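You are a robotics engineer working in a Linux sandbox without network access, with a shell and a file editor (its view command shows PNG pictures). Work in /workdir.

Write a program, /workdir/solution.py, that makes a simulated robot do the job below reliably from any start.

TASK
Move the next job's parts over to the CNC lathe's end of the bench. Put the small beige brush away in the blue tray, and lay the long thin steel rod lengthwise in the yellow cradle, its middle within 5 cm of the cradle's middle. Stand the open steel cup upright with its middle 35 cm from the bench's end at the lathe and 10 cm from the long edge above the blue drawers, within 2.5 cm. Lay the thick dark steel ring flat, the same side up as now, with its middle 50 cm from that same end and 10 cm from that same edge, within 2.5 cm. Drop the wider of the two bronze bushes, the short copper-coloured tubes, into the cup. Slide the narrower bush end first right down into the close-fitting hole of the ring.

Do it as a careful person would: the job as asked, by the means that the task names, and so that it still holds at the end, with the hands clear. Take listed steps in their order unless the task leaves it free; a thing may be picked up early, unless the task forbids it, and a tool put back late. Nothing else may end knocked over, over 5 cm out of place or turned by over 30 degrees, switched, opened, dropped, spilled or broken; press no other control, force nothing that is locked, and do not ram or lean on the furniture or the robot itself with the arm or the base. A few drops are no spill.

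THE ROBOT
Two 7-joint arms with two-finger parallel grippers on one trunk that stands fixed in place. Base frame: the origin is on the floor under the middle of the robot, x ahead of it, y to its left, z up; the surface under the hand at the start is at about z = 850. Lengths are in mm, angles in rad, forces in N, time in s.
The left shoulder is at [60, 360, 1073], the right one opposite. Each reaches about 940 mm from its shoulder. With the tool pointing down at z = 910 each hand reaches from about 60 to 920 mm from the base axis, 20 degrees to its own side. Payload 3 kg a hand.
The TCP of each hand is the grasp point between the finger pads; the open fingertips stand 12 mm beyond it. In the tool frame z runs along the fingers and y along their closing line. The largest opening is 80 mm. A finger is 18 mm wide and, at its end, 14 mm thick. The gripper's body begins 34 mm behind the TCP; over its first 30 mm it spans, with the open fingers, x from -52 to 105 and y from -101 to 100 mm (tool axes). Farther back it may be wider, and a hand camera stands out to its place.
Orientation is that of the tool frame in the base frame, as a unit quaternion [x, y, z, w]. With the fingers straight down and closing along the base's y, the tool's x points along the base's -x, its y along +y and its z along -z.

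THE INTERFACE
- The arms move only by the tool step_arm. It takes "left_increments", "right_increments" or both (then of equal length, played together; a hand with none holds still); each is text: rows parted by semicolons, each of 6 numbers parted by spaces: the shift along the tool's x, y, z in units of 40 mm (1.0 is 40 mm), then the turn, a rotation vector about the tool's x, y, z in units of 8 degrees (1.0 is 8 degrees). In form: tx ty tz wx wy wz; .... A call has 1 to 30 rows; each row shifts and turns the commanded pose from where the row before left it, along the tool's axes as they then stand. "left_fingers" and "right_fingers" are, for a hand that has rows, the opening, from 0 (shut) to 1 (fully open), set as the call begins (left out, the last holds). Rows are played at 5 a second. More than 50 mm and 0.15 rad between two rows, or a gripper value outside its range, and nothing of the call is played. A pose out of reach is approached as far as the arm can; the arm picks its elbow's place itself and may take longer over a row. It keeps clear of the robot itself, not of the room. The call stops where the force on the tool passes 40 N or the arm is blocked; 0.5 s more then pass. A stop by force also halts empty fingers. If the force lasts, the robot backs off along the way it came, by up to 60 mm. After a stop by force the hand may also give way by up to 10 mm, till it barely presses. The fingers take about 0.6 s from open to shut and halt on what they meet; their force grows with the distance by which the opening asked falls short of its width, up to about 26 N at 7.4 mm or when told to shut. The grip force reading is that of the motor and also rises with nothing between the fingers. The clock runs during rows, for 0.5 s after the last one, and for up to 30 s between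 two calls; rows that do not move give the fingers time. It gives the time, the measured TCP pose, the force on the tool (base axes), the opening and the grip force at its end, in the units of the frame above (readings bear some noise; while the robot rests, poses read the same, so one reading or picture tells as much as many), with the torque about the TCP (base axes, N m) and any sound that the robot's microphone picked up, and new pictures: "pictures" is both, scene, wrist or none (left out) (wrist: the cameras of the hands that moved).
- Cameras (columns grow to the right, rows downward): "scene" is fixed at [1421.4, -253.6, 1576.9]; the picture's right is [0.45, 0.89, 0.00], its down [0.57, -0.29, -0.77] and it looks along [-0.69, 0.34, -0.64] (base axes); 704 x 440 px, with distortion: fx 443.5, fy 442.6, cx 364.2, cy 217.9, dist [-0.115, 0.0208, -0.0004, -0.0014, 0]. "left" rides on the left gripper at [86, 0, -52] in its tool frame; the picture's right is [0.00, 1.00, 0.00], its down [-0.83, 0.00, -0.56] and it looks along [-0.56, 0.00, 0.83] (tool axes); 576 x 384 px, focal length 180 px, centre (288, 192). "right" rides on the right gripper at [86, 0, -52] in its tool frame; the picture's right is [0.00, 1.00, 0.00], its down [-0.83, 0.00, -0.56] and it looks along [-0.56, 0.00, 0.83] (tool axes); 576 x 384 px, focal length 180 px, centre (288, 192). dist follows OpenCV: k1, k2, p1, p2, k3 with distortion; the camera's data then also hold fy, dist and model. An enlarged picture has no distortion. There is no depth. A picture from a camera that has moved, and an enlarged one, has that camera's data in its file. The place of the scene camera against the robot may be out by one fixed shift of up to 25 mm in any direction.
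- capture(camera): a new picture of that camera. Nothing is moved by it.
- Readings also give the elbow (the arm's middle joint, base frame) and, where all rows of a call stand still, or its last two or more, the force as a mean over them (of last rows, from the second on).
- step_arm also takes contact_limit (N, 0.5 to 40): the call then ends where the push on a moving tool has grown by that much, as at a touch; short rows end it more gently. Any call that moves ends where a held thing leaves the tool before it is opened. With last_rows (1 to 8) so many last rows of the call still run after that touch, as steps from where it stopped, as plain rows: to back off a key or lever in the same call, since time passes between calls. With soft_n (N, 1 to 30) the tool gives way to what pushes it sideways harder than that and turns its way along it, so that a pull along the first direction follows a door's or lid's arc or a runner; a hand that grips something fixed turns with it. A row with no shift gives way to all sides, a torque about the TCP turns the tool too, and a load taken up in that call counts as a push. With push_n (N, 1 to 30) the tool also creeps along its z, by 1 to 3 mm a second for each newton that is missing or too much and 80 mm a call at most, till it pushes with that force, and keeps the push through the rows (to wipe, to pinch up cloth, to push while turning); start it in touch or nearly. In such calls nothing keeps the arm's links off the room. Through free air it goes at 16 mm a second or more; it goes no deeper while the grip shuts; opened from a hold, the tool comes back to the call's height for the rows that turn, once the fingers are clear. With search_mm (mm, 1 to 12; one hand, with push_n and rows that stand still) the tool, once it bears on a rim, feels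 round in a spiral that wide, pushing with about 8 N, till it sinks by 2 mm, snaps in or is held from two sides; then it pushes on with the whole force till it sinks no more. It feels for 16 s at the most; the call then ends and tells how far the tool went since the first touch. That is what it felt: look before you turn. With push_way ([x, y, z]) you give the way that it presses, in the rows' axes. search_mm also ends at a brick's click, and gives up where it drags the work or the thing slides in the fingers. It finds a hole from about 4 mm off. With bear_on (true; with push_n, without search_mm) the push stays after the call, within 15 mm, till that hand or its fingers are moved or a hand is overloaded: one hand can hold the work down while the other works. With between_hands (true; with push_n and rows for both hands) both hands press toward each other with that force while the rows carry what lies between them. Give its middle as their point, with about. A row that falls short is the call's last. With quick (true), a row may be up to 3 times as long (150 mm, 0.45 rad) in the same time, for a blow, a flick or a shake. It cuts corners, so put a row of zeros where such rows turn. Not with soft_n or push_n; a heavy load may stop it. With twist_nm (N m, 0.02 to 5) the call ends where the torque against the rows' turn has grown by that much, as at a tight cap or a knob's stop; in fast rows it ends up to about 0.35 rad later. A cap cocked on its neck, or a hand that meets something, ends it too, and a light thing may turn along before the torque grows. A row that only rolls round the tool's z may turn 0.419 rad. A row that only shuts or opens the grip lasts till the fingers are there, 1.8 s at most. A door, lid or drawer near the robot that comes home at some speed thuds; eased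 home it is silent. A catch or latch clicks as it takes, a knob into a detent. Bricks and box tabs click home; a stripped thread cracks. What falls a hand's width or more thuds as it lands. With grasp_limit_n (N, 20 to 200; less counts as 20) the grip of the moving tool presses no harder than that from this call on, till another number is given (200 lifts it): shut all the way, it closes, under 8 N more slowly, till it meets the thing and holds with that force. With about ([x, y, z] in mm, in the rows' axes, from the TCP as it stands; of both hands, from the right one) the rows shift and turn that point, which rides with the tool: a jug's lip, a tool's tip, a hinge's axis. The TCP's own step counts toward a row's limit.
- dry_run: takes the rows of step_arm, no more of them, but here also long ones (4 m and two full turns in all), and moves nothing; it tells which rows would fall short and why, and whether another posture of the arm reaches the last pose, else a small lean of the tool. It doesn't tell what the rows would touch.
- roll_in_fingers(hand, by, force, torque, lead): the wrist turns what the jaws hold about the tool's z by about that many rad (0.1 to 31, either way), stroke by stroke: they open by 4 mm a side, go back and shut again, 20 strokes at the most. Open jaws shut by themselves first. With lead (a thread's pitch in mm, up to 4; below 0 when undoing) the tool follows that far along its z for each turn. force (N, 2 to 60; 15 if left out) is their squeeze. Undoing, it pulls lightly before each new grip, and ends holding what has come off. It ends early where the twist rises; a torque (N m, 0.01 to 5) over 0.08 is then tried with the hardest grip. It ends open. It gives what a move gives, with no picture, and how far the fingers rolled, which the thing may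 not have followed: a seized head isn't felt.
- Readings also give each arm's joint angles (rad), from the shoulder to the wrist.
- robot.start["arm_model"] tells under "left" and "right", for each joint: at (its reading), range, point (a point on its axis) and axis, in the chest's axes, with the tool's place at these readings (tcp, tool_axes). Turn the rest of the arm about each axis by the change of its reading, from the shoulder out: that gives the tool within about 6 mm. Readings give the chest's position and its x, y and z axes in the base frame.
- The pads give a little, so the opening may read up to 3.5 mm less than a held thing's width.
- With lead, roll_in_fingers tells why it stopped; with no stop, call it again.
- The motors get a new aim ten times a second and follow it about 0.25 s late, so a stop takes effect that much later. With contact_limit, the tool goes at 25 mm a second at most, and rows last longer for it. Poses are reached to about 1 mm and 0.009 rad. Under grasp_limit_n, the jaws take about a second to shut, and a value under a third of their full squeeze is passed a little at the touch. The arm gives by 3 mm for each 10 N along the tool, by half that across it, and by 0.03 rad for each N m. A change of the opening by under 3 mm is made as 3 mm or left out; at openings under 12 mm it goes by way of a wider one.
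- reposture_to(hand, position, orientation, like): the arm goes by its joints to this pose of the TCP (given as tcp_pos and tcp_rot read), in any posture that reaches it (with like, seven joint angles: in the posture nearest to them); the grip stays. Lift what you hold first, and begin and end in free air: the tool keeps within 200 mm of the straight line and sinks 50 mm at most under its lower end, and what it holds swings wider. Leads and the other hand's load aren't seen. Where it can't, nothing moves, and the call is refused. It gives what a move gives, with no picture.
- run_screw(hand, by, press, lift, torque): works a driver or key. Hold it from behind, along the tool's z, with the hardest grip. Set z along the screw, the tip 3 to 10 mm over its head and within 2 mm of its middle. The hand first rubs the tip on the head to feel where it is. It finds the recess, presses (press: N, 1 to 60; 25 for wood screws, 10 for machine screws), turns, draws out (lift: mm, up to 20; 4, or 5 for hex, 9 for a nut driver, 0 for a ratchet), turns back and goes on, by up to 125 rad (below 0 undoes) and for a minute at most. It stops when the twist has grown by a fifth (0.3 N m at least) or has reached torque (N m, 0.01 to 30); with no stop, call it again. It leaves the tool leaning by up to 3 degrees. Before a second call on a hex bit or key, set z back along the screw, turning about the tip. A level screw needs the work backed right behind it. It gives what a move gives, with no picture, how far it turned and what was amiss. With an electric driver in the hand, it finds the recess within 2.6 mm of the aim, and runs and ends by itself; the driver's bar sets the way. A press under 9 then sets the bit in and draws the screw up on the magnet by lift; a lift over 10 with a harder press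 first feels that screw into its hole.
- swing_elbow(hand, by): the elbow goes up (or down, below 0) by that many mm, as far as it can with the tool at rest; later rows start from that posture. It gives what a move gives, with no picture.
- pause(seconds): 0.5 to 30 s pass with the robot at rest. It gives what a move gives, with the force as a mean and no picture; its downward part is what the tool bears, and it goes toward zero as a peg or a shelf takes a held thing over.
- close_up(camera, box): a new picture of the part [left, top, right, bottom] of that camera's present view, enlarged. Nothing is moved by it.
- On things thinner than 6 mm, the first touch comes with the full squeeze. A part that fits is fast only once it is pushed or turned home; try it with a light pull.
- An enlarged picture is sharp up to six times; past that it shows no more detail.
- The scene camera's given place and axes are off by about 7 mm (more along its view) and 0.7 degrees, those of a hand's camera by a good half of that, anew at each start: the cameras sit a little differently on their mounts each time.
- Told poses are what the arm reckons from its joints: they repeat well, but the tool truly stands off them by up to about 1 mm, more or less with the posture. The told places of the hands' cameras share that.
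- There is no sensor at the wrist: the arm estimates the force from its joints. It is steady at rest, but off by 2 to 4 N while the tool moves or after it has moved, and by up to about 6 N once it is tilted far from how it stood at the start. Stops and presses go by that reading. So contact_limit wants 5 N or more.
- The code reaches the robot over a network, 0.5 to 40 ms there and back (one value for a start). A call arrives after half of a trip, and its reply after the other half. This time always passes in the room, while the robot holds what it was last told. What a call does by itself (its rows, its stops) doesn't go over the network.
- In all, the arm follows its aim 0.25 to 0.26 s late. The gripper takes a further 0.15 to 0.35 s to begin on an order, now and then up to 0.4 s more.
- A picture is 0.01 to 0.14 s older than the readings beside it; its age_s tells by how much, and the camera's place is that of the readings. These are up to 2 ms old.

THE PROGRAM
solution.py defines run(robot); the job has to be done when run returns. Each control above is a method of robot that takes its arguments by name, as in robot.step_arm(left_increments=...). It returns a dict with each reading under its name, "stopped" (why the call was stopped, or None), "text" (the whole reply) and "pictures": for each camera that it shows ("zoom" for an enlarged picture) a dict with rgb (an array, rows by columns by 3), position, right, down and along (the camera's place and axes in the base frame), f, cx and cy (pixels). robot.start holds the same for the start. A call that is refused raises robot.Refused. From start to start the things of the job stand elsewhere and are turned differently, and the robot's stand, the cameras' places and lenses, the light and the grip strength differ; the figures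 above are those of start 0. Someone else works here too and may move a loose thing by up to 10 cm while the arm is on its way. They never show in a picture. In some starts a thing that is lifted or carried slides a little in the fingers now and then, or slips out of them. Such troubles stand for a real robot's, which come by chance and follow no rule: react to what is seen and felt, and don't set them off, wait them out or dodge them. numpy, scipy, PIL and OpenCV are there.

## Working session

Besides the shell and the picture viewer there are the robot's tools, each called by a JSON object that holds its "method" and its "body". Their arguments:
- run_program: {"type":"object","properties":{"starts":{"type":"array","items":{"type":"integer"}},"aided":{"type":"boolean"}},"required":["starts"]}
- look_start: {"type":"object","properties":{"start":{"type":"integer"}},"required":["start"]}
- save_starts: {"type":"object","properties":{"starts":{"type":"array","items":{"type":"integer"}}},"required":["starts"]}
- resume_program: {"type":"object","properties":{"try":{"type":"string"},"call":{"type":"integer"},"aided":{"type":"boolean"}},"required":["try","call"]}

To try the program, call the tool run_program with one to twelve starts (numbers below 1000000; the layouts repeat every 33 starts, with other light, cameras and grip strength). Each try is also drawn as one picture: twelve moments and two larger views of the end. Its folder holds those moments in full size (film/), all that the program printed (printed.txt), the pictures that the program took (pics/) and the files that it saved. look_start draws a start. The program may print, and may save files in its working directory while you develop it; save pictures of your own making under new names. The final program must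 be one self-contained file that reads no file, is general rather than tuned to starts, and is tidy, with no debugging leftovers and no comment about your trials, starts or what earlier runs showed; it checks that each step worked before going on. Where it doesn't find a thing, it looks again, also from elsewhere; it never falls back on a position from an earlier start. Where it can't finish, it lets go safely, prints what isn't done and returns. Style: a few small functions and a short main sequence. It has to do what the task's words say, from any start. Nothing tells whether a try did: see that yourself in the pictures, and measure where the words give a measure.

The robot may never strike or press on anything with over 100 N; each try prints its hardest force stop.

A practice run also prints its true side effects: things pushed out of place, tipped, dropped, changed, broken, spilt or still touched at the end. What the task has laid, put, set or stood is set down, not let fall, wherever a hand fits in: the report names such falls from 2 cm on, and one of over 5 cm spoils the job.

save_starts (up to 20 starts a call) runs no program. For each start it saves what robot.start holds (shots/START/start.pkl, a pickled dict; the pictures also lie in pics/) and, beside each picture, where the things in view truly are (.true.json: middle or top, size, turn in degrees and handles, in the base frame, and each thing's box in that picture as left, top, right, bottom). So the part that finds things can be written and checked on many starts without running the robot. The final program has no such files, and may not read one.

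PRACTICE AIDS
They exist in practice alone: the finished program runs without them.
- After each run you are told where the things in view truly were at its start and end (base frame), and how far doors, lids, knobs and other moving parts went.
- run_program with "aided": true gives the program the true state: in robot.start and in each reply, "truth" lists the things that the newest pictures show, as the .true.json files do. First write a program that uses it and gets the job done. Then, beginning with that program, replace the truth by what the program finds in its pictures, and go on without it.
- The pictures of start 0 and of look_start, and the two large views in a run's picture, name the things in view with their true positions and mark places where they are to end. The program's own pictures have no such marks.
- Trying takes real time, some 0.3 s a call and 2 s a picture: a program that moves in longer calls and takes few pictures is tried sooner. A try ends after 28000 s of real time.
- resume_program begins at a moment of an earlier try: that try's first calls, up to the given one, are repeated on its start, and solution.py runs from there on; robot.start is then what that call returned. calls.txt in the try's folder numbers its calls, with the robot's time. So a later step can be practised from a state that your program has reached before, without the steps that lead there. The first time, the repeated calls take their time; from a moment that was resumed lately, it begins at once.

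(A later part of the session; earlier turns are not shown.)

{"method": "run_program", "body": {"starts": [35,37,38,39,40,41,42,44,47,48,49,51], "aided": true}}

```text
start 35: the program ran to its end; ended at 49 s after 34 calls; force stops 0; side effects: none; picture: runs/008_start35/film.png
truly, at the start (base frame, mm): small hand brush middle [790.0, -200.0, 877.0], turned 0.0 degrees; bush tray top [944.0, 248.0, 854.0], turned 63.0 degrees; long drift middle [611.0, 341.0, 858.0], turned -176.0 degrees; yellow cradle seat top [790.0, -200.0, 877.0], turned -90.0 degrees; steel housing middle [566.0, -122.0, 880.0], turned -139.0 degrees; bench front strip top [645.0, 100.0, 850.0], turned -90.0 degrees; ring gauge middle [700.0, 40.0, 862.0], turned -90.0 degrees; large bronze bush middle [655.0, 133.0, 867.0], turned 90.0 degrees; small bronze bush middle [598.0, 291.0, 867.0], turned -95.0 degrees; ring gauge bore top [700.0, 40.0, 850.0], turned -90.0 degrees; work light switch middle [610.0, -607.0, 1208.0], turned to 30.0 degrees (shut -30.0, open 30.0); yellow cradle middle [790.0, -200.0, 881.0], turned -90.0 degrees; speed dial middle [750.0, -607.0, 1208.0], turned to 0.0 degrees (shut -50.0, open 50.0); turret index button middle [600.0, -612.0, 1078.0], slid to -0.0 (shut 0.0, open 4.0); chuck button middle [700.0, -612.0, 1078.0], slid to -0.0 (shut 0.0, open 4.0); cycle stop button middle [800.0, -612.0, 1078.0], slid to -0.0 (shut 0.0, open 4.0)
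truly, at the end (base frame, mm): small hand brush middle [790.0, -200.0, 877.0], turned 0.0 degrees; bush tray top [944.0, 248.0, 854.0], turned 63.0 degrees; long drift middle [611.0, 341.0, 858.0], turned -176.0 degrees; yellow cradle seat top [790.0, -200.0, 877.0], turned -90.0 degrees; steel housing middle [566.0, -122.0, 880.0], turned -139.0 degrees; bench front strip top [645.0, 100.0, 850.0], turned -90.0 degrees; ring gauge middle [700.0, 40.0, 862.0], turned -90.0 degrees; large bronze bush middle [655.0, 133.0, 867.0], turned 90.0 degrees; small bronze bush middle [598.0, 291.0, 867.0], turned -95.0 degrees; ring gauge bore top [700.0, 40.0, 850.0], turned -90.0 degrees; left bench drawer middle [697.0, 417.0, 734.0], slid to 0.0 (shut 0.0, open 400.0); spindle jog button middle [500.0, -612.0, 1078.0], slid to -0.0 (shut 0.0, open 4.0); lathe emergency stop middle [440.0, -595.0, 1205.0], slid to 0.0 (shut 0.0, open 7.0); turret index button middle [600.0, -612.0, 1078.0], slid to -0.0 (shut 0.0, open 4.0); work light switch middle [610.0, -607.0, 1208.0], turned to 30.0 degrees (shut -30.0, open 30.0); kitchen scale tare button middle [804.0, 595.0, 869.0], slid to -0.0 (shut 0.0, open 2.0)
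truly, parts that move: work light switch turns from -30 (shut) to 30 (open) degrees: 30 at the start, 30 to 30 on the way, 30 at the end; speed dial turns from -50 (shut) to 50 (open) degrees: 0 at the start, 0 to 0 on the way, 0 at the end; turret index button slides from 0 (shut) to 4 (open) mm: -0 at the start, -0 to -0 on the way, -0 at the end; chuck button slides from 0 (shut) to 4 (open) mm: -0 at the start, -0 to -0 on the way, -0 at the end; cycle stop button slides from 0 (shut) to 4 (open) mm: -0 at the start, -0 to -0 on the way, -0 at the end; left bench drawer slides from 0 (shut) to 400 (open) mm: 0 at the start, 0 to 0 on the way, 0 at the end; kitchen scale tare button slides from 0 (shut) to 2 (open) mm: -0 at the start, -0 to -0 on the way, -0 at the end; right bench drawer slides from 0 (shut) to 400 (open) mm: 0 at the start, 0 to 0 on the way, 0 at the end

start 37: the program ran to its end; ended at 57 s after 34 calls; force stops 0; side effects: none; picture: runs/008_start37/film.png
truly, at the start (base frame, mm): small hand brush middle [790.0, -200.0, 877.0], turned 0.0 degrees; bush tray top [811.0, 349.0, 854.0], turned -94.0 degrees; long drift middle [604.0, 326.0, 858.0], turned -31.0 degrees; yellow cradle seat top [790.0, -200.0, 877.0], turned -90.0 degrees; steel housing middle [637.0, -136.0, 880.0], turned 126.0 degrees; bench front strip top [645.0, 100.0, 850.0], turned -90.0 degrees; ring gauge middle [765.0, 52.0, 862.0], turned -100.0 degrees; large bronze bush middle [617.0, 69.0, 867.0], turned -134.0 degrees; small bronze bush middle [573.0, 137.0, 867.0], turned 46.0 degrees; ring gauge bore top [765.0, 52.0, 850.0], turned -100.0 degrees; work light switch middle [610.0, -607.0, 1208.0], turned to 30.0 degrees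 (shut -30.0, open 30.0); lathe emergency stop middle [440.0, -595.0, 1205.0], slid to 0.0 (shut 0.0, open 7.0); turret index button middle [600.0, -612.0, 1078.0], slid to -0.0 (shut 0.0, open 4.0); spindle jog button middle [500.0, -612.0, 1078.0], slid to -0.0 (shut 0.0, open 4.0); speed dial middle [750.0, -607.0, 1208.0], turned to 0.0 degrees (shut -50.0, open 50.0); chuck button middle [700.0, -612.0, 1078.0], slid to -0.0 (shut 0.0, open 4.0)
truly, at the end (base frame, mm): small hand brush middle [790.0, -200.0, 877.0], turned 0.0 degrees; bush tray top [811.0, 349.0, 854.0], turned -94.0 degrees; long drift middle [604.0, 326.0, 858.0], turned -31.0 degrees; yellow cradle seat top [790.0, -200.0, 877.0], turned -90.0 degrees; steel housing middle [637.0, -136.0, 880.0], turned 126.0 degrees; bench front strip top [645.0, 100.0, 850.0], turned -90.0 degrees; ring gauge middle [765.0, 52.0, 862.0], turned -100.0 degrees; large bronze bush middle [617.0, 69.0, 867.0], turned -134.0 degrees; small bronze bush middle [573.0, 137.0, 867.0], turned 46.0 degrees; ring gauge bore top [765.0, 52.0, 850.0], turned -100.0 degrees; blue bush tray middle [811.0, 349.0, 865.0], turned -94.0 degrees; spindle jog button middle [500.0, -612.0, 1078.0], slid to -0.0 (shut 0.0, open 4.0); lathe emergency stop middle [440.0, -595.0, 1205.0], slid to 0.0 (shut 0.0, open 7.0); left bench drawer middle [697.0, 417.0, 734.0], slid to 0.0 (shut 0.0, open 400.0); lube button middle [400.0, -612.0, 1078.0], slid to -0.0 (shut 0.0, open 4.0); turret index button middle [600.0, -612.0, 1078.0], slid to -0.0 (shut 0.0, open 4.0)
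truly, parts that move: work light switch turns from -30 (shut) to 30 (open) degrees: 30 at the start, 30 to 30 on the way, 30 at the end; lathe emergency stop slides from 0 (shut) to 7 (open) mm: 0 at the start, 0 to 0 on the way, 0 at the end; turret index button slides from 0 (shut) to 4 (open) mm: -0 at the start, -0 to -0 on the way, -0 at the end; spindle jog button slides from 0 (shut) to 4 (open) mm: -0 at the start, -0 to -0 on the way, -0 at the end; speed dial turns from -50 (shut) to 50 (open) degrees: 0 at the start, 0 to 0 on the way, 0 at the end; chuck button slides from 0 (shut) to 4 (open) mm: -0 at the start, -0 to -0 on the way, -0 at the end; kitchen scale tare button slides from 0 (shut) to 2 (open) mm: -0 at the start, -0 to -0 on the way, -0 at the end; left bench drawer slides from 0 (shut) to 400 (open) mm: 0 at the start, 0 to 0 on the way, 0 at the end

start 38: the program ran to its end; ended at 51 s after 34 calls; force stops 0; side effects: none; picture: runs/008_start38/film.png
truly, at the start (base frame, mm): small hand brush middle [790.0, -250.0, 877.0], turned 0.0 degrees; bush tray top [859.0, 78.0, 854.0], turned -83.0 degrees; long drift middle [768.0, 446.0, 858.0], turned 12.0 degrees; yellow cradle seat top [790.0, -250.0, 877.0], turned -90.0 degrees; steel housing middle [625.0, -221.0, 880.0], turned -4.0 degrees; bench front strip top [645.0, 50.0, 850.0], turned -90.0 degrees; ring gauge middle [700.0, -10.0, 862.0], turned -90.0 degrees; large bronze bush middle [718.0, 281.0, 867.0], turned 139.0 degrees; small bronze bush middle [645.0, 194.0, 867.0], turned 168.0 degrees; ring gauge bore top [700.0, -10.0, 850.0], turned -90.0 degrees; yellow cradle middle [790.0, -250.0, 881.0], turned -90.0 degrees; right bench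 drawer middle [697.0, -267.0, 734.0], slid to 0.0 (shut 0.0, open 400.0); kitchen scale tare button middle [804.0, 545.0, 869.0], slid to -0.0 (shut 0.0, open 2.0); left bench drawer middle [697.0, 367.0, 734.0], slid to 0.0 (shut 0.0, open 400.0); turret index button middle [600.0, -662.0, 1078.0], slid to -0.0 (shut 0.0, open 4.0); work light switch middle [610.0, -657.0, 1208.0], turned to 30.0 degrees (shut -30.0, open 30.0)
truly, at the end (base frame, mm): small hand brush middle [790.0, -250.0, 877.0], turned 0.0 degrees; bush tray top [859.0, 78.0, 854.0], turned -83.0 degrees; long drift middle [768.0, 446.0, 858.0], turned 12.0 degrees; yellow cradle seat top [790.0, -250.0, 877.0], turned -90.0 degrees; steel housing middle [625.0, -221.0, 880.0], turned -4.0 degrees; bench front strip top [645.0, 50.0, 850.0], turned -90.0 degrees; ring gauge middle [700.0, -10.0, 862.0], turned -90.0 degrees; large bronze bush middle [718.0, 281.0, 867.0], turned 139.0 degrees; small bronze bush middle [645.0, 194.0, 867.0], turned 168.0 degrees; ring gauge bore top [700.0, -10.0, 850.0], turned -90.0 degrees; kitchen scale tare button middle [804.0, 545.0, 869.0], slid to -0.0 (shut 0.0, open 2.0); kitchen scale middle [890.0, 600.0, 859.0], turned -90.0 degrees; left bench drawer middle [697.0, 367.0, 734.0], slid to 0.0 (shut 0.0, open 400.0); spindle jog button middle [500.0, -662.0, 1078.0], slid to -0.0 (shut 0.0, open 4.0); lathe emergency stop middle [440.0, -645.0, 1205.0], slid to 0.0 (shut 0.0, open 7.0); lube button middle [400.0, -662.0, 1078.0], slid to -0.0 (shut 0.0, open 4.0)
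truly, parts that move: right bench drawer slides from 0 (shut) to 400 (open) mm: 0 at the start, 0 to 0 on the way, 0 at the end; kitchen scale tare button slides from 0 (shut) to 2 (open) mm: -0 at the start, -0 to -0 on the way, -0 at the end; left bench drawer slides from 0 (shut) to 400 (open) mm: 0 at the start, 0 to 0 on the way, 0 at the end; turret index button slides from 0 (shut) to 4 (open) mm: -0 at the start, -0 to -0 on the way, -0 at the end; work light switch turns from -30 (shut) to 30 (open) degrees: 30 at the start, 30 to 30 on the way, 30 at the end; chuck button slides from 0 (shut) to 4 (open) mm: -0 at the start, -0 to -0 on the way, -0 at the end; cycle stop button slides from 0 (shut) to 4 (open) mm: -0 at the start, -0 to -0 on the way, -0 at the end; spindle jog button slides from 0 (shut) to 4 (open) mm: -0 at the start, -0 to -0 on the way, -0 at the end

start 39: the program ran to its end; ended at 54 s after 34 calls; force stops 0; side effects: none; picture: runs/008_start39/film.png
truly, at the start (base frame, mm): small hand brush middle [790.0, -150.0, 877.0], turned 0.0 degrees; bush tray top [882.0, 315.0, 854.0], turned -152.0 degrees; long drift middle [673.0, 438.0, 858.0], turned -123.0 degrees; yellow cradle seat top [790.0, -150.0, 877.0], turned -90.0 degrees; steel housing middle [565.0, 25.0, 880.0], turned 133.0 degrees; bench front strip top [645.0, 150.0, 850.0], turned -90.0 degrees; ring gauge middle [681.0, 88.0, 862.0], turned -102.0 degrees; large bronze bush middle [713.0, 216.0, 867.0], turned 95.0 degrees; small bronze bush middle [544.0, 276.0, 867.0], turned 91.0 degrees; ring gauge bore top [681.0, 88.0, 850.0], turned -102.0 degrees; work light switch middle [610.0, -557.0, 1208.0], turned to 30.0 degrees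 (shut -30.0, open 30.0); yellow cradle middle [790.0, -150.0, 881.0], turned -90.0 degrees; lathe emergency stop middle [440.0, -545.0, 1205.0], slid to 0.0 (shut 0.0, open 7.0); turret index button middle [600.0, -562.0, 1078.0], slid to -0.0 (shut 0.0, open 4.0); spindle jog button middle [500.0, -562.0, 1078.0], slid to -0.0 (shut 0.0, open 4.0); chuck button middle [700.0, -562.0, 1078.0], slid to -0.0 (shut 0.0, open 4.0)
truly, at the end (base frame, mm): small hand brush middle [790.0, -150.0, 877.0], turned 0.0 degrees; bush tray top [882.0, 315.0, 854.0], turned -152.0 degrees; long drift middle [673.0, 438.0, 858.0], turned -123.0 degrees; yellow cradle seat top [790.0, -150.0, 877.0], turned -90.0 degrees; steel housing middle [565.0, 25.0, 880.0], turned 133.0 degrees; bench front strip top [645.0, 150.0, 850.0], turned -90.0 degrees; ring gauge middle [681.0, 88.0, 862.0], turned -102.0 degrees; large bronze bush middle [713.0, 216.0, 867.0], turned 95.0 degrees; small bronze bush middle [544.0, 276.0, 867.0], turned 91.0 degrees; ring gauge bore top [681.0, 88.0, 850.0], turned -102.0 degrees; spindle jog button middle [500.0, -562.0, 1078.0], slid to -0.0 (shut 0.0, open 4.0); lathe emergency stop middle [440.0, -545.0, 1205.0], slid to 0.0 (shut 0.0, open 7.0); lube button middle [400.0, -562.0, 1078.0], slid to -0.0 (shut 0.0, open 4.0); left bench drawer middle [697.0, 467.0, 734.0], slid to 0.0 (shut 0.0, open 400.0); turret index button middle [600.0, -562.0, 1078.0], slid to -0.0 (shut 0.0, open 4.0); kitchen scale tare button middle [804.0, 645.0, 869.0], slid to -0.0 (shut 0.0, open 2.0)
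truly, parts that move: work light switch turns from -30 (shut) to 30 (open) degrees: 30 at the start, 30 to 30 on the way, 30 at the end; lathe emergency stop slides from 0 (shut) to 7 (open) mm: 0 at the start, 0 to 0 on the way, 0 at the end; turret index button slides from 0 (shut) to 4 (open) mm: -0 at the start, -0 to -0 on the way, -0 at the end; spindle jog button slides from 0 (shut) to 4 (open) mm: -0 at the start, -0 to -0 on the way, -0 at the end; chuck button slides from 0 (shut) to 4 (open) mm: -0 at the start, -0 to -0 on the way, -0 at the end; kitchen scale tare button slides from 0 (shut) to 2 (open) mm: -0 at the start, -0 to -0 on the way, -0 at the end; left bench drawer slides from 0 (shut) to 400 (open) mm: 0 at the start, 0 to 0 on the way, 0 at the end; speed dial turns from -50 (shut) to 50 (open) degrees: 0 at the start, 0 to 0 on the way, 0 at the end

start 40: the program ran to its end; ended at 47 s after 34 calls; force stops 0; side effects: none; picture: runs/008_start40/film.png
truly, at the start (base frame, mm): small hand brush middle [790.0, -200.0, 877.0], turned 0.0 degrees; bush tray top [927.0, 325.0, 854.0], turned 16.0 degrees; long drift middle [557.0, 264.0, 858.0], turned 87.0 degrees; yellow cradle seat top [790.0, -200.0, 877.0], turned -90.0 degrees; steel housing middle [580.0, -16.0, 880.0], turned 124.0 degrees; bench front strip top [645.0, 100.0, 850.0], turned -90.0 degrees; ring gauge middle [700.0, 40.0, 862.0], turned -90.0 degrees; large bronze bush middle [638.0, 180.0, 867.0], turned -31.0 degrees; small bronze bush middle [616.0, 75.0, 867.0], turned -146.0 degrees; ring gauge bore top [700.0, 40.0, 850.0], turned -90.0 degrees; yellow cradle middle [790.0, -200.0, 881.0], turned -90.0 degrees; right bench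 drawer middle [697.0, -217.0, 734.0], slid to 0.0 (shut 0.0, open 400.0); turret index button middle [600.0, -612.0, 1078.0], slid to -0.0 (shut 0.0, open 4.0); chuck button middle [700.0, -612.0, 1078.0], slid to -0.0 (shut 0.0, open 4.0); spindle jog button middle [500.0, -612.0, 1078.0], slid to -0.0 (shut 0.0, open 4.0); speed dial middle [750.0, -607.0, 1208.0], turned to 0.0 degrees (shut -50.0, open 50.0)
truly, at the end (base frame, mm): small hand brush middle [790.0, -200.0, 877.0], turned 0.0 degrees; bush tray top [927.0, 325.0, 854.0], turned 16.0 degrees; long drift middle [557.0, 264.0, 858.0], turned 87.0 degrees; yellow cradle seat top [790.0, -200.0, 877.0], turned -90.0 degrees; steel housing middle [580.0, -16.0, 880.0], turned 124.0 degrees; bench front strip top [645.0, 100.0, 850.0], turned -90.0 degrees; ring gauge middle [700.0, 40.0, 862.0], turned -90.0 degrees; large bronze bush middle [638.0, 180.0, 867.0], turned -31.0 degrees; small bronze bush middle [616.0, 75.0, 867.0], turned -146.0 degrees; ring gauge bore top [700.0, 40.0, 850.0], turned -90.0 degrees; spindle jog button middle [500.0, -612.0, 1078.0], slid to -0.0 (shut 0.0, open 4.0); lube button middle [400.0, -612.0, 1078.0], slid to -0.0 (shut 0.0, open 4.0); turret index button middle [600.0, -612.0, 1078.0], slid to -0.0 (shut 0.0, open 4.0); left bench drawer middle [697.0, 417.0, 734.0], slid to 0.0 (shut 0.0, open 400.0); chuck button middle [700.0, -612.0, 1078.0], slid to -0.0 (shut 0.0, open 4.0); blue bush tray middle [927.0, 325.0, 865.0], turned 16.0 degrees
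truly, parts that move: right bench drawer slides from 0 (shut) to 400 (open) mm: 0 at the start, 0 to 0 on the way, 0 at the end; turret index button slides from 0 (shut) to 4 (open) mm: -0 at the start, -0 to -0 on the way, -0 at the end; chuck button slides from 0 (shut) to 4 (open) mm: -0 at the start, -0 to -0 on the way, -0 at the end; spindle jog button slides from 0 (shut) to 4 (open) mm: -0 at the start, -0 to -0 on the way, -0 at the end; speed dial turns from -50 (shut) to 50 (open) degrees: 0 at the start, 0 to 0 on the way, 0 at the end; kitchen scale tare button slides from 0 (shut) to 2 (open) mm: -0 at the start, -0 to -0 on the way, -0 at the end; left bench drawer slides from 0 (shut) to 400 (open) mm: 0 at the start, 0 to 0 on the way, 0 at the end; cycle stop button slides from 0 (shut) to 4 (open) mm: -0 at the start, -0 to -0 on the way, -0 at the end

start 41: the program ran to its end; ended at 59 s after 34 calls; force stops 0; side effects: none; picture: runs/008_start41/film.png
truly, at the start (base frame, mm): small hand brush middle [790.0, -200.0, 877.0], turned 0.0 degrees; bush tray top [938.0, 281.0, 854.0], turned 145.0 degrees; long drift middle [560.0, 266.0, 858.0], turned 112.0 degrees; yellow cradle seat top [790.0, -200.0, 877.0], turned -90.0 degrees; steel housing middle [577.0, -24.0, 880.0], turned -165.0 degrees; bench front strip top [645.0, 100.0, 850.0], turned -90.0 degrees; ring gauge middle [765.0, 119.0, 862.0], turned -108.0 degrees; large bronze bush middle [683.0, 330.0, 867.0], turned -131.0 degrees; small bronze bush middle [655.0, 231.0, 867.0], turned 174.0 degrees; ring gauge bore top [765.0, 119.0, 850.0], turned -108.0 degrees; yellow cradle middle [790.0, -200.0, 881.0], turned -90.0 degrees
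truly, at the end (base frame, mm): small hand brush middle [790.0, -200.0, 877.0], turned 0.0 degrees; bush tray top [938.0, 281.0, 854.0], turned 145.0 degrees; long drift middle [560.0, 266.0, 858.0], turned 112.0 degrees; yellow cradle seat top [790.0, -200.0, 877.0], turned -90.0 degrees; steel housing middle [577.0, -24.0, 880.0], turned -165.0 degrees; bench front strip top [645.0, 100.0, 850.0], turned -90.0 degrees; ring gauge middle [765.0, 119.0, 862.0], turned -108.0 degrees; large bronze bush middle [683.0, 330.0, 867.0], turned -131.0 degrees; small bronze bush middle [655.0, 231.0, 867.0], turned 174.0 degrees; ring gauge bore top [765.0, 119.0, 850.0], turned -108.0 degrees; spindle jog button middle [500.0, -612.0, 1078.0], slid to -0.0 (shut 0.0, open 4.0); turret index button middle [600.0, -612.0, 1078.0], slid to -0.0 (shut 0.0, open 4.0); left bench drawer middle [697.0, 417.0, 734.0], slid to 0.0 (shut 0.0, open 400.0); work light switch middle [610.0, -607.0, 1208.0], turned to 30.0 degrees (shut -30.0, open 30.0); chuck button middle [700.0, -612.0, 1078.0], slid to -0.0 (shut 0.0, open 4.0); blue bush tray middle [938.0, 281.0, 865.0], turned 145.0 degrees
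truly, parts that move: kitchen scale tare button slides from 0 (shut) to 2 (open) mm: -0 at the start, -0 to -0 on the way, -0 at the end; left bench drawer slides from 0 (shut) to 400 (open) mm: 0 at the start, 0 to 0 on the way, 0 at the end; chuck button slides from 0 (shut) to 4 (open) mm: -0 at the start, -0 to -0 on the way, -0 at the end; work light switch turns from -30 (shut) to 30 (open) degrees: 30 at the start, 30 to 30 on the way, 30 at the end; spindle jog button slides from 0 (shut) to 4 (open) mm: -0 at the start, -0 to -0 on the way, -0 at the end; speed dial turns from -50 (shut) to 50 (open) degrees: 0 at the start, 0 to 0 on the way, 0 at the end; right bench drawer slides from 0 (shut) to 400 (open) mm: 0 at the start, 0 to 0 on the way, 0 at the end; turret index button slides from 0 (shut) to 4 (open) mm: -0 at the start, -0 to -0 on the way, -0 at the end

start 42: the program ran to its end; ended at 52 s after 34 calls; force stops 0; side effects: none; picture: runs/008_start42/film.png
truly, at the start (base frame, mm): small hand brush middle [790.0, -200.0, 877.0], turned 0.0 degrees; bush tray top [957.0, 199.0, 854.0], turned -106.0 degrees; long drift middle [592.0, 391.0, 858.0], turned 119.0 degrees; yellow cradle seat top [790.0, -200.0, 877.0], turned -90.0 degrees; steel housing middle [565.0, -93.0, 880.0], turned 168.0 degrees; bench front strip top [645.0, 100.0, 850.0], turned -90.0 degrees; ring gauge middle [684.0, 49.0, 862.0], turned -163.0 degrees; large bronze bush middle [699.0, 214.0, 867.0], turned 97.0 degrees; small bronze bush middle [603.0, 188.0, 867.0], turned 50.0 degrees; ring gauge bore top [684.0, 49.0, 850.0], turned -163.0 degrees; yellow cradle middle [790.0, -200.0, 881.0], turned -90.0 degrees; work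 light switch middle [610.0, -607.0, 1208.0], turned to 30.0 degrees (shut -30.0, open 30.0)
truly, at the end (base frame, mm): small hand brush middle [790.0, -200.0, 877.0], turned 0.0 degrees; bush tray top [957.0, 199.0, 854.0], turned -106.0 degrees; long drift middle [592.0, 391.0, 858.0], turned 119.0 degrees; yellow cradle seat top [790.0, -200.0, 877.0], turned -90.0 degrees; steel housing middle [565.0, -93.0, 880.0], turned 168.0 degrees; bench front strip top [645.0, 100.0, 850.0], turned -90.0 degrees; ring gauge middle [684.0, 49.0, 862.0], turned -163.0 degrees; large bronze bush middle [699.0, 214.0, 867.0], turned 97.0 degrees; small bronze bush middle [603.0, 188.0, 867.0], turned 50.0 degrees; ring gauge bore top [684.0, 49.0, 850.0], turned -163.0 degrees; left bench drawer middle [697.0, 417.0, 734.0], slid to 0.0 (shut 0.0, open 400.0); spindle jog button middle [500.0, -612.0, 1078.0], slid to -0.0 (shut 0.0, open 4.0); lathe emergency stop middle [440.0, -595.0, 1205.0], slid to 0.0 (shut 0.0, open 7.0); lube button middle [400.0, -612.0, 1078.0], slid to -0.0 (shut 0.0, open 4.0); turret index button middle [600.0, -612.0, 1078.0], slid to -0.0 (shut 0.0, open 4.0); kitchen scale tare button middle [804.0, 595.0, 869.0], slid to -0.0 (shut 0.0, open 2.0)
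truly, parts that move: work light switch turns from -30 (shut) to 30 (open) degrees: 30 at the start, 30 to 30 on the way, 30 at the end; kitchen scale tare button slides from 0 (shut) to 2 (open) mm: -0 at the start, -0 to -0 on the way, -0 at the end; left bench drawer slides from 0 (shut) to 400 (open) mm: 0 at the start, 0 to 0 on the way, 0 at the end; turret index button slides from 0 (shut) to 4 (open) mm: -0 at the start, -0 to -0 on the way, -0 at the end; chuck button slides from 0 (shut) to 4 (open) mm: -0 at the start, -0 to -0 on the way, -0 at the end; spindle jog button slides from 0 (shut) to 4 (open) mm: -0 at the start, -0 to -0 on the way, -0 at the end; right bench drawer slides from 0 (shut) to 400 (open) mm: 0 at the start, 0 to 0 on the way, 0 at the end; cycle stop button slides from 0 (shut) to 4 (open) mm: -0 at the start, -0 to -0 on the way, -0 at the end

start 44: the program ran to its end; ended at 56 s after 34 calls; force stops 0; side effects: none; picture: runs/008_start44/film.png
truly, at the start (base frame, mm): small hand brush middle [790.0, -200.0, 877.0], turned 0.0 degrees; bush tray top [940.0, 254.0, 854.0], turned 127.0 degrees; long drift middle [709.0, 402.0, 858.0], turned -179.0 degrees; yellow cradle seat top [790.0, -200.0, 877.0], turned -90.0 degrees; steel housing middle [564.0, 167.0, 880.0], turned 93.0 degrees; bench front strip top [645.0, 100.0, 850.0], turned -90.0 degrees; ring gauge middle [584.0, -128.0, 862.0], turned 90.0 degrees; large bronze bush middle [692.0, 222.0, 867.0], turned 50.0 degrees; small bronze bush middle [636.0, 132.0, 867.0], turned -5.0 degrees; ring gauge bore top [584.0, -128.0, 850.0], turned 90.0 degrees; lathe emergency stop middle [440.0, -595.0, 1205.0], slid to 0.0 (shut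 0.0, open 7.0); yellow cradle middle [790.0, -200.0, 881.0], turned -90.0 degrees; work light switch middle [610.0, -607.0, 1208.0], turned to 30.0 degrees (shut -30.0, open 30.0); left bench drawer middle [697.0, 417.0, 734.0], slid to 0.0 (shut 0.0, open 400.0); spindle jog button middle [500.0, -612.0, 1078.0], slid to -0.0 (shut 0.0, open 4.0)
truly, at the end (base frame, mm): small hand brush middle [790.0, -200.0, 877.0], turned 0.0 degrees; bush tray top [940.0, 254.0, 854.0], turned 127.0 degrees; long drift middle [709.0, 402.0, 858.0], turned -179.0 degrees; yellow cradle seat top [790.0, -200.0, 877.0], turned -90.0 degrees; steel housing middle [564.0, 167.0, 880.0], turned 93.0 degrees; bench front strip top [645.0, 100.0, 850.0], turned -90.0 degrees; ring gauge middle [584.0, -128.0, 862.0], turned 90.0 degrees; large bronze bush middle [692.0, 222.0, 867.0], turned 50.0 degrees; small bronze bush middle [636.0, 132.0, 867.0], turned -5.0 degrees; ring gauge bore top [584.0, -128.0, 850.0], turned 90.0 degrees; left bench drawer middle [697.0, 417.0, 734.0], slid to 0.0 (shut 0.0, open 400.0); spindle jog button middle [500.0, -612.0, 1078.0], slid to -0.0 (shut 0.0, open 4.0); lathe emergency stop middle [440.0, -595.0, 1205.0], slid to 0.0 (shut 0.0, open 7.0); lube button middle [400.0, -612.0, 1078.0], slid to -0.0 (shut 0.0, open 4.0); blue bush tray middle [940.0, 254.0, 865.0], turned 127.0 degrees; turret index button middle [600.0, -612.0, 1078.0], slid to -0.0 (shut 0.0, open 4.0)
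truly, parts that move: lathe emergency stop slides from 0 (shut) to 7 (open) mm: 0 at the start, 0 to 0 on the way, 0 at the end; work light switch turns from -30 (shut) to 30 (open) degrees: 30 at the start, 30 to 30 on the way, 30 at the end; left bench drawer slides from 0 (shut) to 400 (open) mm: 0 at the start, 0 to 0 on the way, 0 at the end; spindle jog button slides from 0 (shut) to 4 (open) mm: -0 at the start, -0 to -0 on the way, -0 at the end; kitchen scale tare button slides from 0 (shut) to 2 (open) mm: -0 at the start, -0 to -0 on the way, -0 at the end; chuck button slides from 0 (shut) to 4 (open) mm: -0 at the start, -0 to -0 on the way, -0 at the end; cycle stop button slides from 0 (shut) to 4 (open) mm: -0 at the start, -0 to -0 on the way, -0 at the end; right bench drawer slides from 0 (shut) to 400 (open) mm: 0 at the start, 0 to 0 on the way, 0 at the end

start 47: the program ran to its end; ended at 51 s after 34 calls; force stops 0; side effects: none; picture: runs/008_start47/film.png
truly, at the start (base frame, mm): small hand brush middle [790.0, -250.0, 877.0], turned 0.0 degrees; bush tray top [902.0, 271.0, 854.0], turned 54.0 degrees; long drift middle [579.0, 362.0, 858.0], turned 124.0 degrees; yellow cradle seat top [790.0, -250.0, 877.0], turned -90.0 degrees; steel housing middle [703.0, 153.0, 880.0], turned 176.0 degrees; bench front strip top [645.0, 50.0, 850.0], turned -90.0 degrees; ring gauge middle [624.0, -182.0, 862.0], turned -164.0 degrees; large bronze bush middle [688.0, -29.0, 867.0], turned 157.0 degrees; small bronze bush middle [567.0, 70.0, 867.0], turned -62.0 degrees; ring gauge bore top [624.0, -182.0, 850.0], turned -164.0 degrees; lathe emergency stop middle [440.0, -645.0, 1205.0], slid to 0.0 (shut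 0.0, open 7.0); work light switch middle [610.0, -657.0, 1208.0], turned to 30.0 degrees (shut -30.0, open 30.0)
truly, at the end (base frame, mm): small hand brush middle [790.0, -250.0, 877.0], turned 0.0 degrees; bush tray top [902.0, 271.0, 854.0], turned 54.0 degrees; long drift middle [579.0, 362.0, 858.0], turned 124.0 degrees; yellow cradle seat top [790.0, -250.0, 877.0], turned -90.0 degrees; steel housing middle [703.0, 153.0, 880.0], turned 176.0 degrees; bench front strip top [645.0, 50.0, 850.0], turned -90.0 degrees; ring gauge middle [624.0, -182.0, 862.0], turned -164.0 degrees; large bronze bush middle [688.0, -29.0, 867.0], turned 157.0 degrees; small bronze bush middle [567.0, 70.0, 867.0], turned -62.0 degrees; ring gauge bore top [624.0, -182.0, 850.0], turned -164.0 degrees; left bench drawer middle [697.0, 367.0, 734.0], slid to 0.0 (shut 0.0, open 400.0); kitchen scale tare button middle [804.0, 545.0, 869.0], slid to -0.0 (shut 0.0, open 2.0); lathe emergency stop middle [440.0, -645.0, 1205.0], slid to 0.0 (shut 0.0, open 7.0); spindle jog button middle [500.0, -662.0, 1078.0], slid to -0.0 (shut 0.0, open 4.0); lube button middle [400.0, -662.0, 1078.0], slid to -0.0 (shut 0.0, open 4.0); turret index button middle [600.0, -662.0, 1078.0], slid to -0.0 (shut 0.0, open 4.0)
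truly, parts that move: lathe emergency stop slides from 0 (shut) to 7 (open) mm: 0 at the start, 0 to 0 on the way, 0 at the end; work light switch turns from -30 (shut) to 30 (open) degrees: 30 at the start, 30 to 30 on the way, 30 at the end; kitchen scale tare button slides from 0 (shut) to 2 (open) mm: -0 at the start, -0 to -0 on the way, -0 at the end; left bench drawer slides from 0 (shut) to 400 (open) mm: 0 at the start, 0 to 0 on the way, 0 at the end; right bench drawer slides from 0 (shut) to 400 (open) mm: 0 at the start, 0 to 0 on the way, 0 at the end; turret index button slides from 0 (shut) to 4 (open) mm: -0 at the start, -0 to -0 on the way, -0 at the end; chuck button slides from 0 (shut) to 4 (open) mm: -0 at the start, -0 to -0 on the way, -0 at the end; cycle stop button slides from 0 (shut) to 4 (open) mm: -0 at the start, -0 to -0 on the way, -0 at the end

start 48: the program ran to its end; ended at 50 s after 34 calls; force stops 0; side effects: none; picture: runs/008_start48/film.png
truly, at the start (base frame, mm): small hand brush middle [790.0, -250.0, 877.0], turned 0.0 degrees; bush tray top [871.0, 149.0, 854.0], turned 161.0 degrees; long drift middle [705.0, 221.0, 858.0], turned -90.0 degrees; yellow cradle seat top [790.0, -250.0, 877.0], turned -90.0 degrees; steel housing middle [631.0, -105.0, 880.0], turned -7.0 degrees; bench front strip top [645.0, 50.0, 850.0], turned -90.0 degrees; ring gauge middle [749.0, -14.0, 862.0], turned -87.0 degrees; large bronze bush middle [603.0, 142.0, 867.0], turned 6.0 degrees; small bronze bush middle [568.0, 213.0, 867.0], turned -122.0 degrees; ring gauge bore top [749.0, -14.0, 850.0], turned -87.0 degrees; yellow cradle middle [790.0, -250.0, 881.0], turned -90.0 degrees; right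 bench drawer middle [697.0, -267.0, 734.0], slid to 0.0 (shut 0.0, open 400.0); turret index button middle [600.0, -662.0, 1078.0], slid to -0.0 (shut 0.0, open 4.0); chuck button middle [700.0, -662.0, 1078.0], slid to -0.0 (shut 0.0, open 4.0)
truly, at the end (base frame, mm): small hand brush middle [790.0, -250.0, 877.0], turned 0.0 degrees; bush tray top [871.0, 149.0, 854.0], turned 161.0 degrees; long drift middle [705.0, 221.0, 858.0], turned -90.0 degrees; yellow cradle seat top [790.0, -250.0, 877.0], turned -90.0 degrees; steel housing middle [631.0, -105.0, 880.0], turned -7.0 degrees; bench front strip top [645.0, 50.0, 850.0], turned -90.0 degrees; ring gauge middle [749.0, -14.0, 862.0], turned -87.0 degrees; large bronze bush middle [603.0, 142.0, 867.0], turned 6.0 degrees; small bronze bush middle [568.0, 213.0, 867.0], turned -122.0 degrees; ring gauge bore top [749.0, -14.0, 850.0], turned -87.0 degrees; blue bush tray middle [871.0, 149.0, 865.0], turned 161.0 degrees; left bench drawer middle [697.0, 367.0, 734.0], slid to 0.0 (shut 0.0, open 400.0); spindle jog button middle [500.0, -662.0, 1078.0], slid to -0.0 (shut 0.0, open 4.0); lathe emergency stop middle [440.0, -645.0, 1205.0], slid to 0.0 (shut 0.0, open 7.0); lube button middle [400.0, -662.0, 1078.0], slid to -0.0 (shut 0.0, open 4.0); turret index button middle [600.0, -662.0, 1078.0], slid to -0.0 (shut 0.0, open 4.0)
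truly, parts that move: right bench drawer slides from 0 (shut) to 400 (open) mm: 0 at the start, 0 to 0 on the way, 0 at the end; turret index button slides from 0 (shut) to 4 (open) mm: -0 at the start, -0 to -0 on the way, -0 at the end; chuck button slides from 0 (shut) to 4 (open) mm: -0 at the start, -0 to -0 on the way, -0 at the end; kitchen scale tare button slides from 0 (shut) to 2 (open) mm: -0 at the start, -0 to -0 on the way, -0 at the end; left bench drawer slides from 0 (shut) to 400 (open) mm: 0 at the start, 0 to 0 on the way, 0 at the end; lathe emergency stop slides from 0 (shut) to 7 (open) mm: 0 at the start, 0 to 0 on the way, 0 at the end; spindle jog button slides from 0 (shut) to 4 (open) mm: -0 at the start, -0 to -0 on the way, -0 at the end; lube button slides from 0 (shut) to 4 (open) mm: -0 at the start, -0 to -0 on the way, -0 at the end

start 49: the program ran to its end; ended at 53 s after 34 calls; force stops 0; side effects: none; picture: runs/008_start49/film.png
truly, at the start (base frame, mm): small hand brush middle [790.0, -250.0, 877.0], turned 0.0 degrees; bush tray top [956.0, 160.0, 854.0], turned -133.0 degrees; long drift middle [557.0, 296.0, 858.0], turned 70.0 degrees; yellow cradle seat top [790.0, -250.0, 877.0], turned -90.0 degrees; steel housing middle [576.0, -65.0, 880.0], turned -129.0 degrees; bench front strip top [645.0, 50.0, 850.0], turned -90.0 degrees; ring gauge middle [745.0, 95.0, 862.0], turned 35.0 degrees; large bronze bush middle [757.0, 274.0, 867.0], turned -42.0 degrees; small bronze bush middle [646.0, 270.0, 867.0], turned 132.0 degrees; ring gauge bore top [745.0, 95.0, 850.0], turned 35.0 degrees
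truly, at the end (base frame, mm): small hand brush middle [790.0, -250.0, 877.0], turned 0.0 degrees; bush tray top [956.0, 160.0, 854.0], turned -133.0 degrees; long drift middle [557.0, 296.0, 858.0], turned 70.0 degrees; yellow cradle seat top [790.0, -250.0, 877.0], turned -90.0 degrees; steel housing middle [576.0, -65.0, 880.0], turned -129.0 degrees; bench front strip top [645.0, 50.0, 850.0], turned -90.0 degrees; ring gauge middle [745.0, 95.0, 862.0], turned 35.0 degrees; large bronze bush middle [757.0, 274.0, 867.0], turned -42.0 degrees; small bronze bush middle [646.0, 270.0, 867.0], turned 132.0 degrees; ring gauge bore top [745.0, 95.0, 850.0], turned 35.0 degrees; left bench drawer middle [697.0, 367.0, 734.0], slid to 0.0 (shut 0.0, open 400.0); spindle jog button middle [500.0, -662.0, 1078.0], slid to -0.0 (shut 0.0, open 4.0); lathe emergency stop middle [440.0, -645.0, 1205.0], slid to 0.0 (shut 0.0, open 7.0); turret index button middle [600.0, -662.0, 1078.0], slid to -0.0 (shut 0.0, open 4.0); work light switch middle [610.0, -657.0, 1208.0], turned to 30.0 degrees (shut -30.0, open 30.0); kitchen scale tare button middle [804.0, 545.0, 869.0], slid to -0.0 (shut 0.0, open 2.0)
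truly, parts that move: kitchen scale tare button slides from 0 (shut) to 2 (open) mm: -0 at the start, -0 to -0 on the way, -0 at the end; left bench drawer slides from 0 (shut) to 400 (open) mm: 0 at the start, 0 to 0 on the way, 0 at the end; right bench drawer slides from 0 (shut) to 400 (open) mm: 0 at the start, 0 to 0 on the way, 0 at the end; turret index button slides from 0 (shut) to 4 (open) mm: -0 at the start, -0 to -0 on the way, -0 at the end; chuck button slides from 0 (shut) to 4 (open) mm: -0 at the start, -0 to -0 on the way, -0 at the end; cycle stop button slides from 0 (shut) to 4 (open) mm: -0 at the start, -0 to -0 on the way, -0 at the end; lathe emergency stop slides from 0 (shut) to 7 (open) mm: 0 at the start, 0 to 0 on the way, 0 at the end; spindle jog button slides from 0 (shut) to 4 (open) mm: -0 at the start, -0 to -0 on the way, -0 at the end

start 51: the program ran to its end; ended at 51 s after 34 calls; force stops 0; side effects: none; picture: runs/008_start51/film.png
truly, at the start (base frame, mm): small hand brush middle [840.0, -200.0, 877.0], turned 0.0 degrees; bush tray top [916.0, 279.0, 854.0], turned 99.0 degrees; long drift middle [733.0, 261.0, 858.0], turned 88.0 degrees; yellow cradle seat top [840.0, -200.0, 877.0], turned -90.0 degrees; steel housing middle [632.0, -58.0, 880.0], turned 160.0 degrees; bench front strip top [695.0, 100.0, 850.0], turned -90.0 degrees; ring gauge middle [794.0, 4.0, 862.0], turned 179.0 degrees; large bronze bush middle [658.0, 276.0, 867.0], turned -104.0 degrees; small bronze bush middle [613.0, 352.0, 867.0], turned 162.0 degrees; ring gauge bore top [794.0, 4.0, 850.0], turned 179.0 degrees; lathe emergency stop middle [490.0, -595.0, 1205.0], slid to 0.0 (shut 0.0, open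 7.0); work light switch middle [660.0, -607.0, 1208.0], turned to 30.0 degrees (shut -30.0, open 30.0); spindle jog button middle [550.0, -612.0, 1078.0], slid to -0.0 (shut 0.0, open 4.0)
truly, at the end (base frame, mm): small hand brush middle [840.0, -200.0, 877.0], turned 0.0 degrees; bush tray top [916.0, 279.0, 854.0], turned 99.0 degrees; long drift middle [733.0, 261.0, 858.0], turned 88.0 degrees; yellow cradle seat top [840.0, -200.0, 877.0], turned -90.0 degrees; steel housing middle [632.0, -58.0, 880.0], turned 160.0 degrees; bench front strip top [695.0, 100.0, 850.0], turned -90.0 degrees; ring gauge middle [794.0, 4.0, 862.0], turned 179.0 degrees; large bronze bush middle [658.0, 276.0, 867.0], turned -104.0 degrees; small bronze bush middle [613.0, 352.0, 867.0], turned 162.0 degrees; ring gauge bore top [794.0, 4.0, 850.0], turned 179.0 degrees; blue bush tray middle [916.0, 279.0, 865.0], turned 99.0 degrees; lube button middle [450.0, -612.0, 1078.0], slid to -0.0 (shut 0.0, open 4.0); lathe emergency stop middle [490.0, -595.0, 1205.0], slid to 0.0 (shut 0.0, open 7.0); spindle jog button middle [550.0, -612.0, 1078.0], slid to -0.0 (shut 0.0, open 4.0); left bench drawer middle [747.0, 417.0, 734.0], slid to 0.0 (shut 0.0, open 400.0); turret index button middle [650.0, -612.0, 1078.0], slid to -0.0 (shut 0.0, open 4.0)
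truly, parts that move: lathe emergency stop slides from 0 (shut) to 7 (open) mm: 0 at the start, 0 to 0 on the way, 0 at the end; work light switch turns from -30 (shut) to 30 (open) degrees: 30 at the start, 30 to 30 on the way, 30 at the end; spindle jog button slides from 0 (shut) to 4 (open) mm: -0 at the start, -0 to -0 on the way, -0 at the end; left bench drawer slides from 0 (shut) to 400 (open) mm: 0 at the start, 0 to 0 on the way, 0 at the end; kitchen scale tare button slides from 0 (shut) to 2 (open) mm: -0 at the start, -0 to -0 on the way, -0 at the end; turret index button slides from 0 (shut) to 4 (open) mm: -0 at the start, -0 to -0 on the way, -0 at the end; chuck button slides from 0 (shut) to 4 (open) mm: -0 at the start, -0 to -0 on the way, -0 at the end; right bench drawer slides from 0 (shut) to 400 (open) mm: 0 at the start, 0 to 0 on the way, 0 at the end
```

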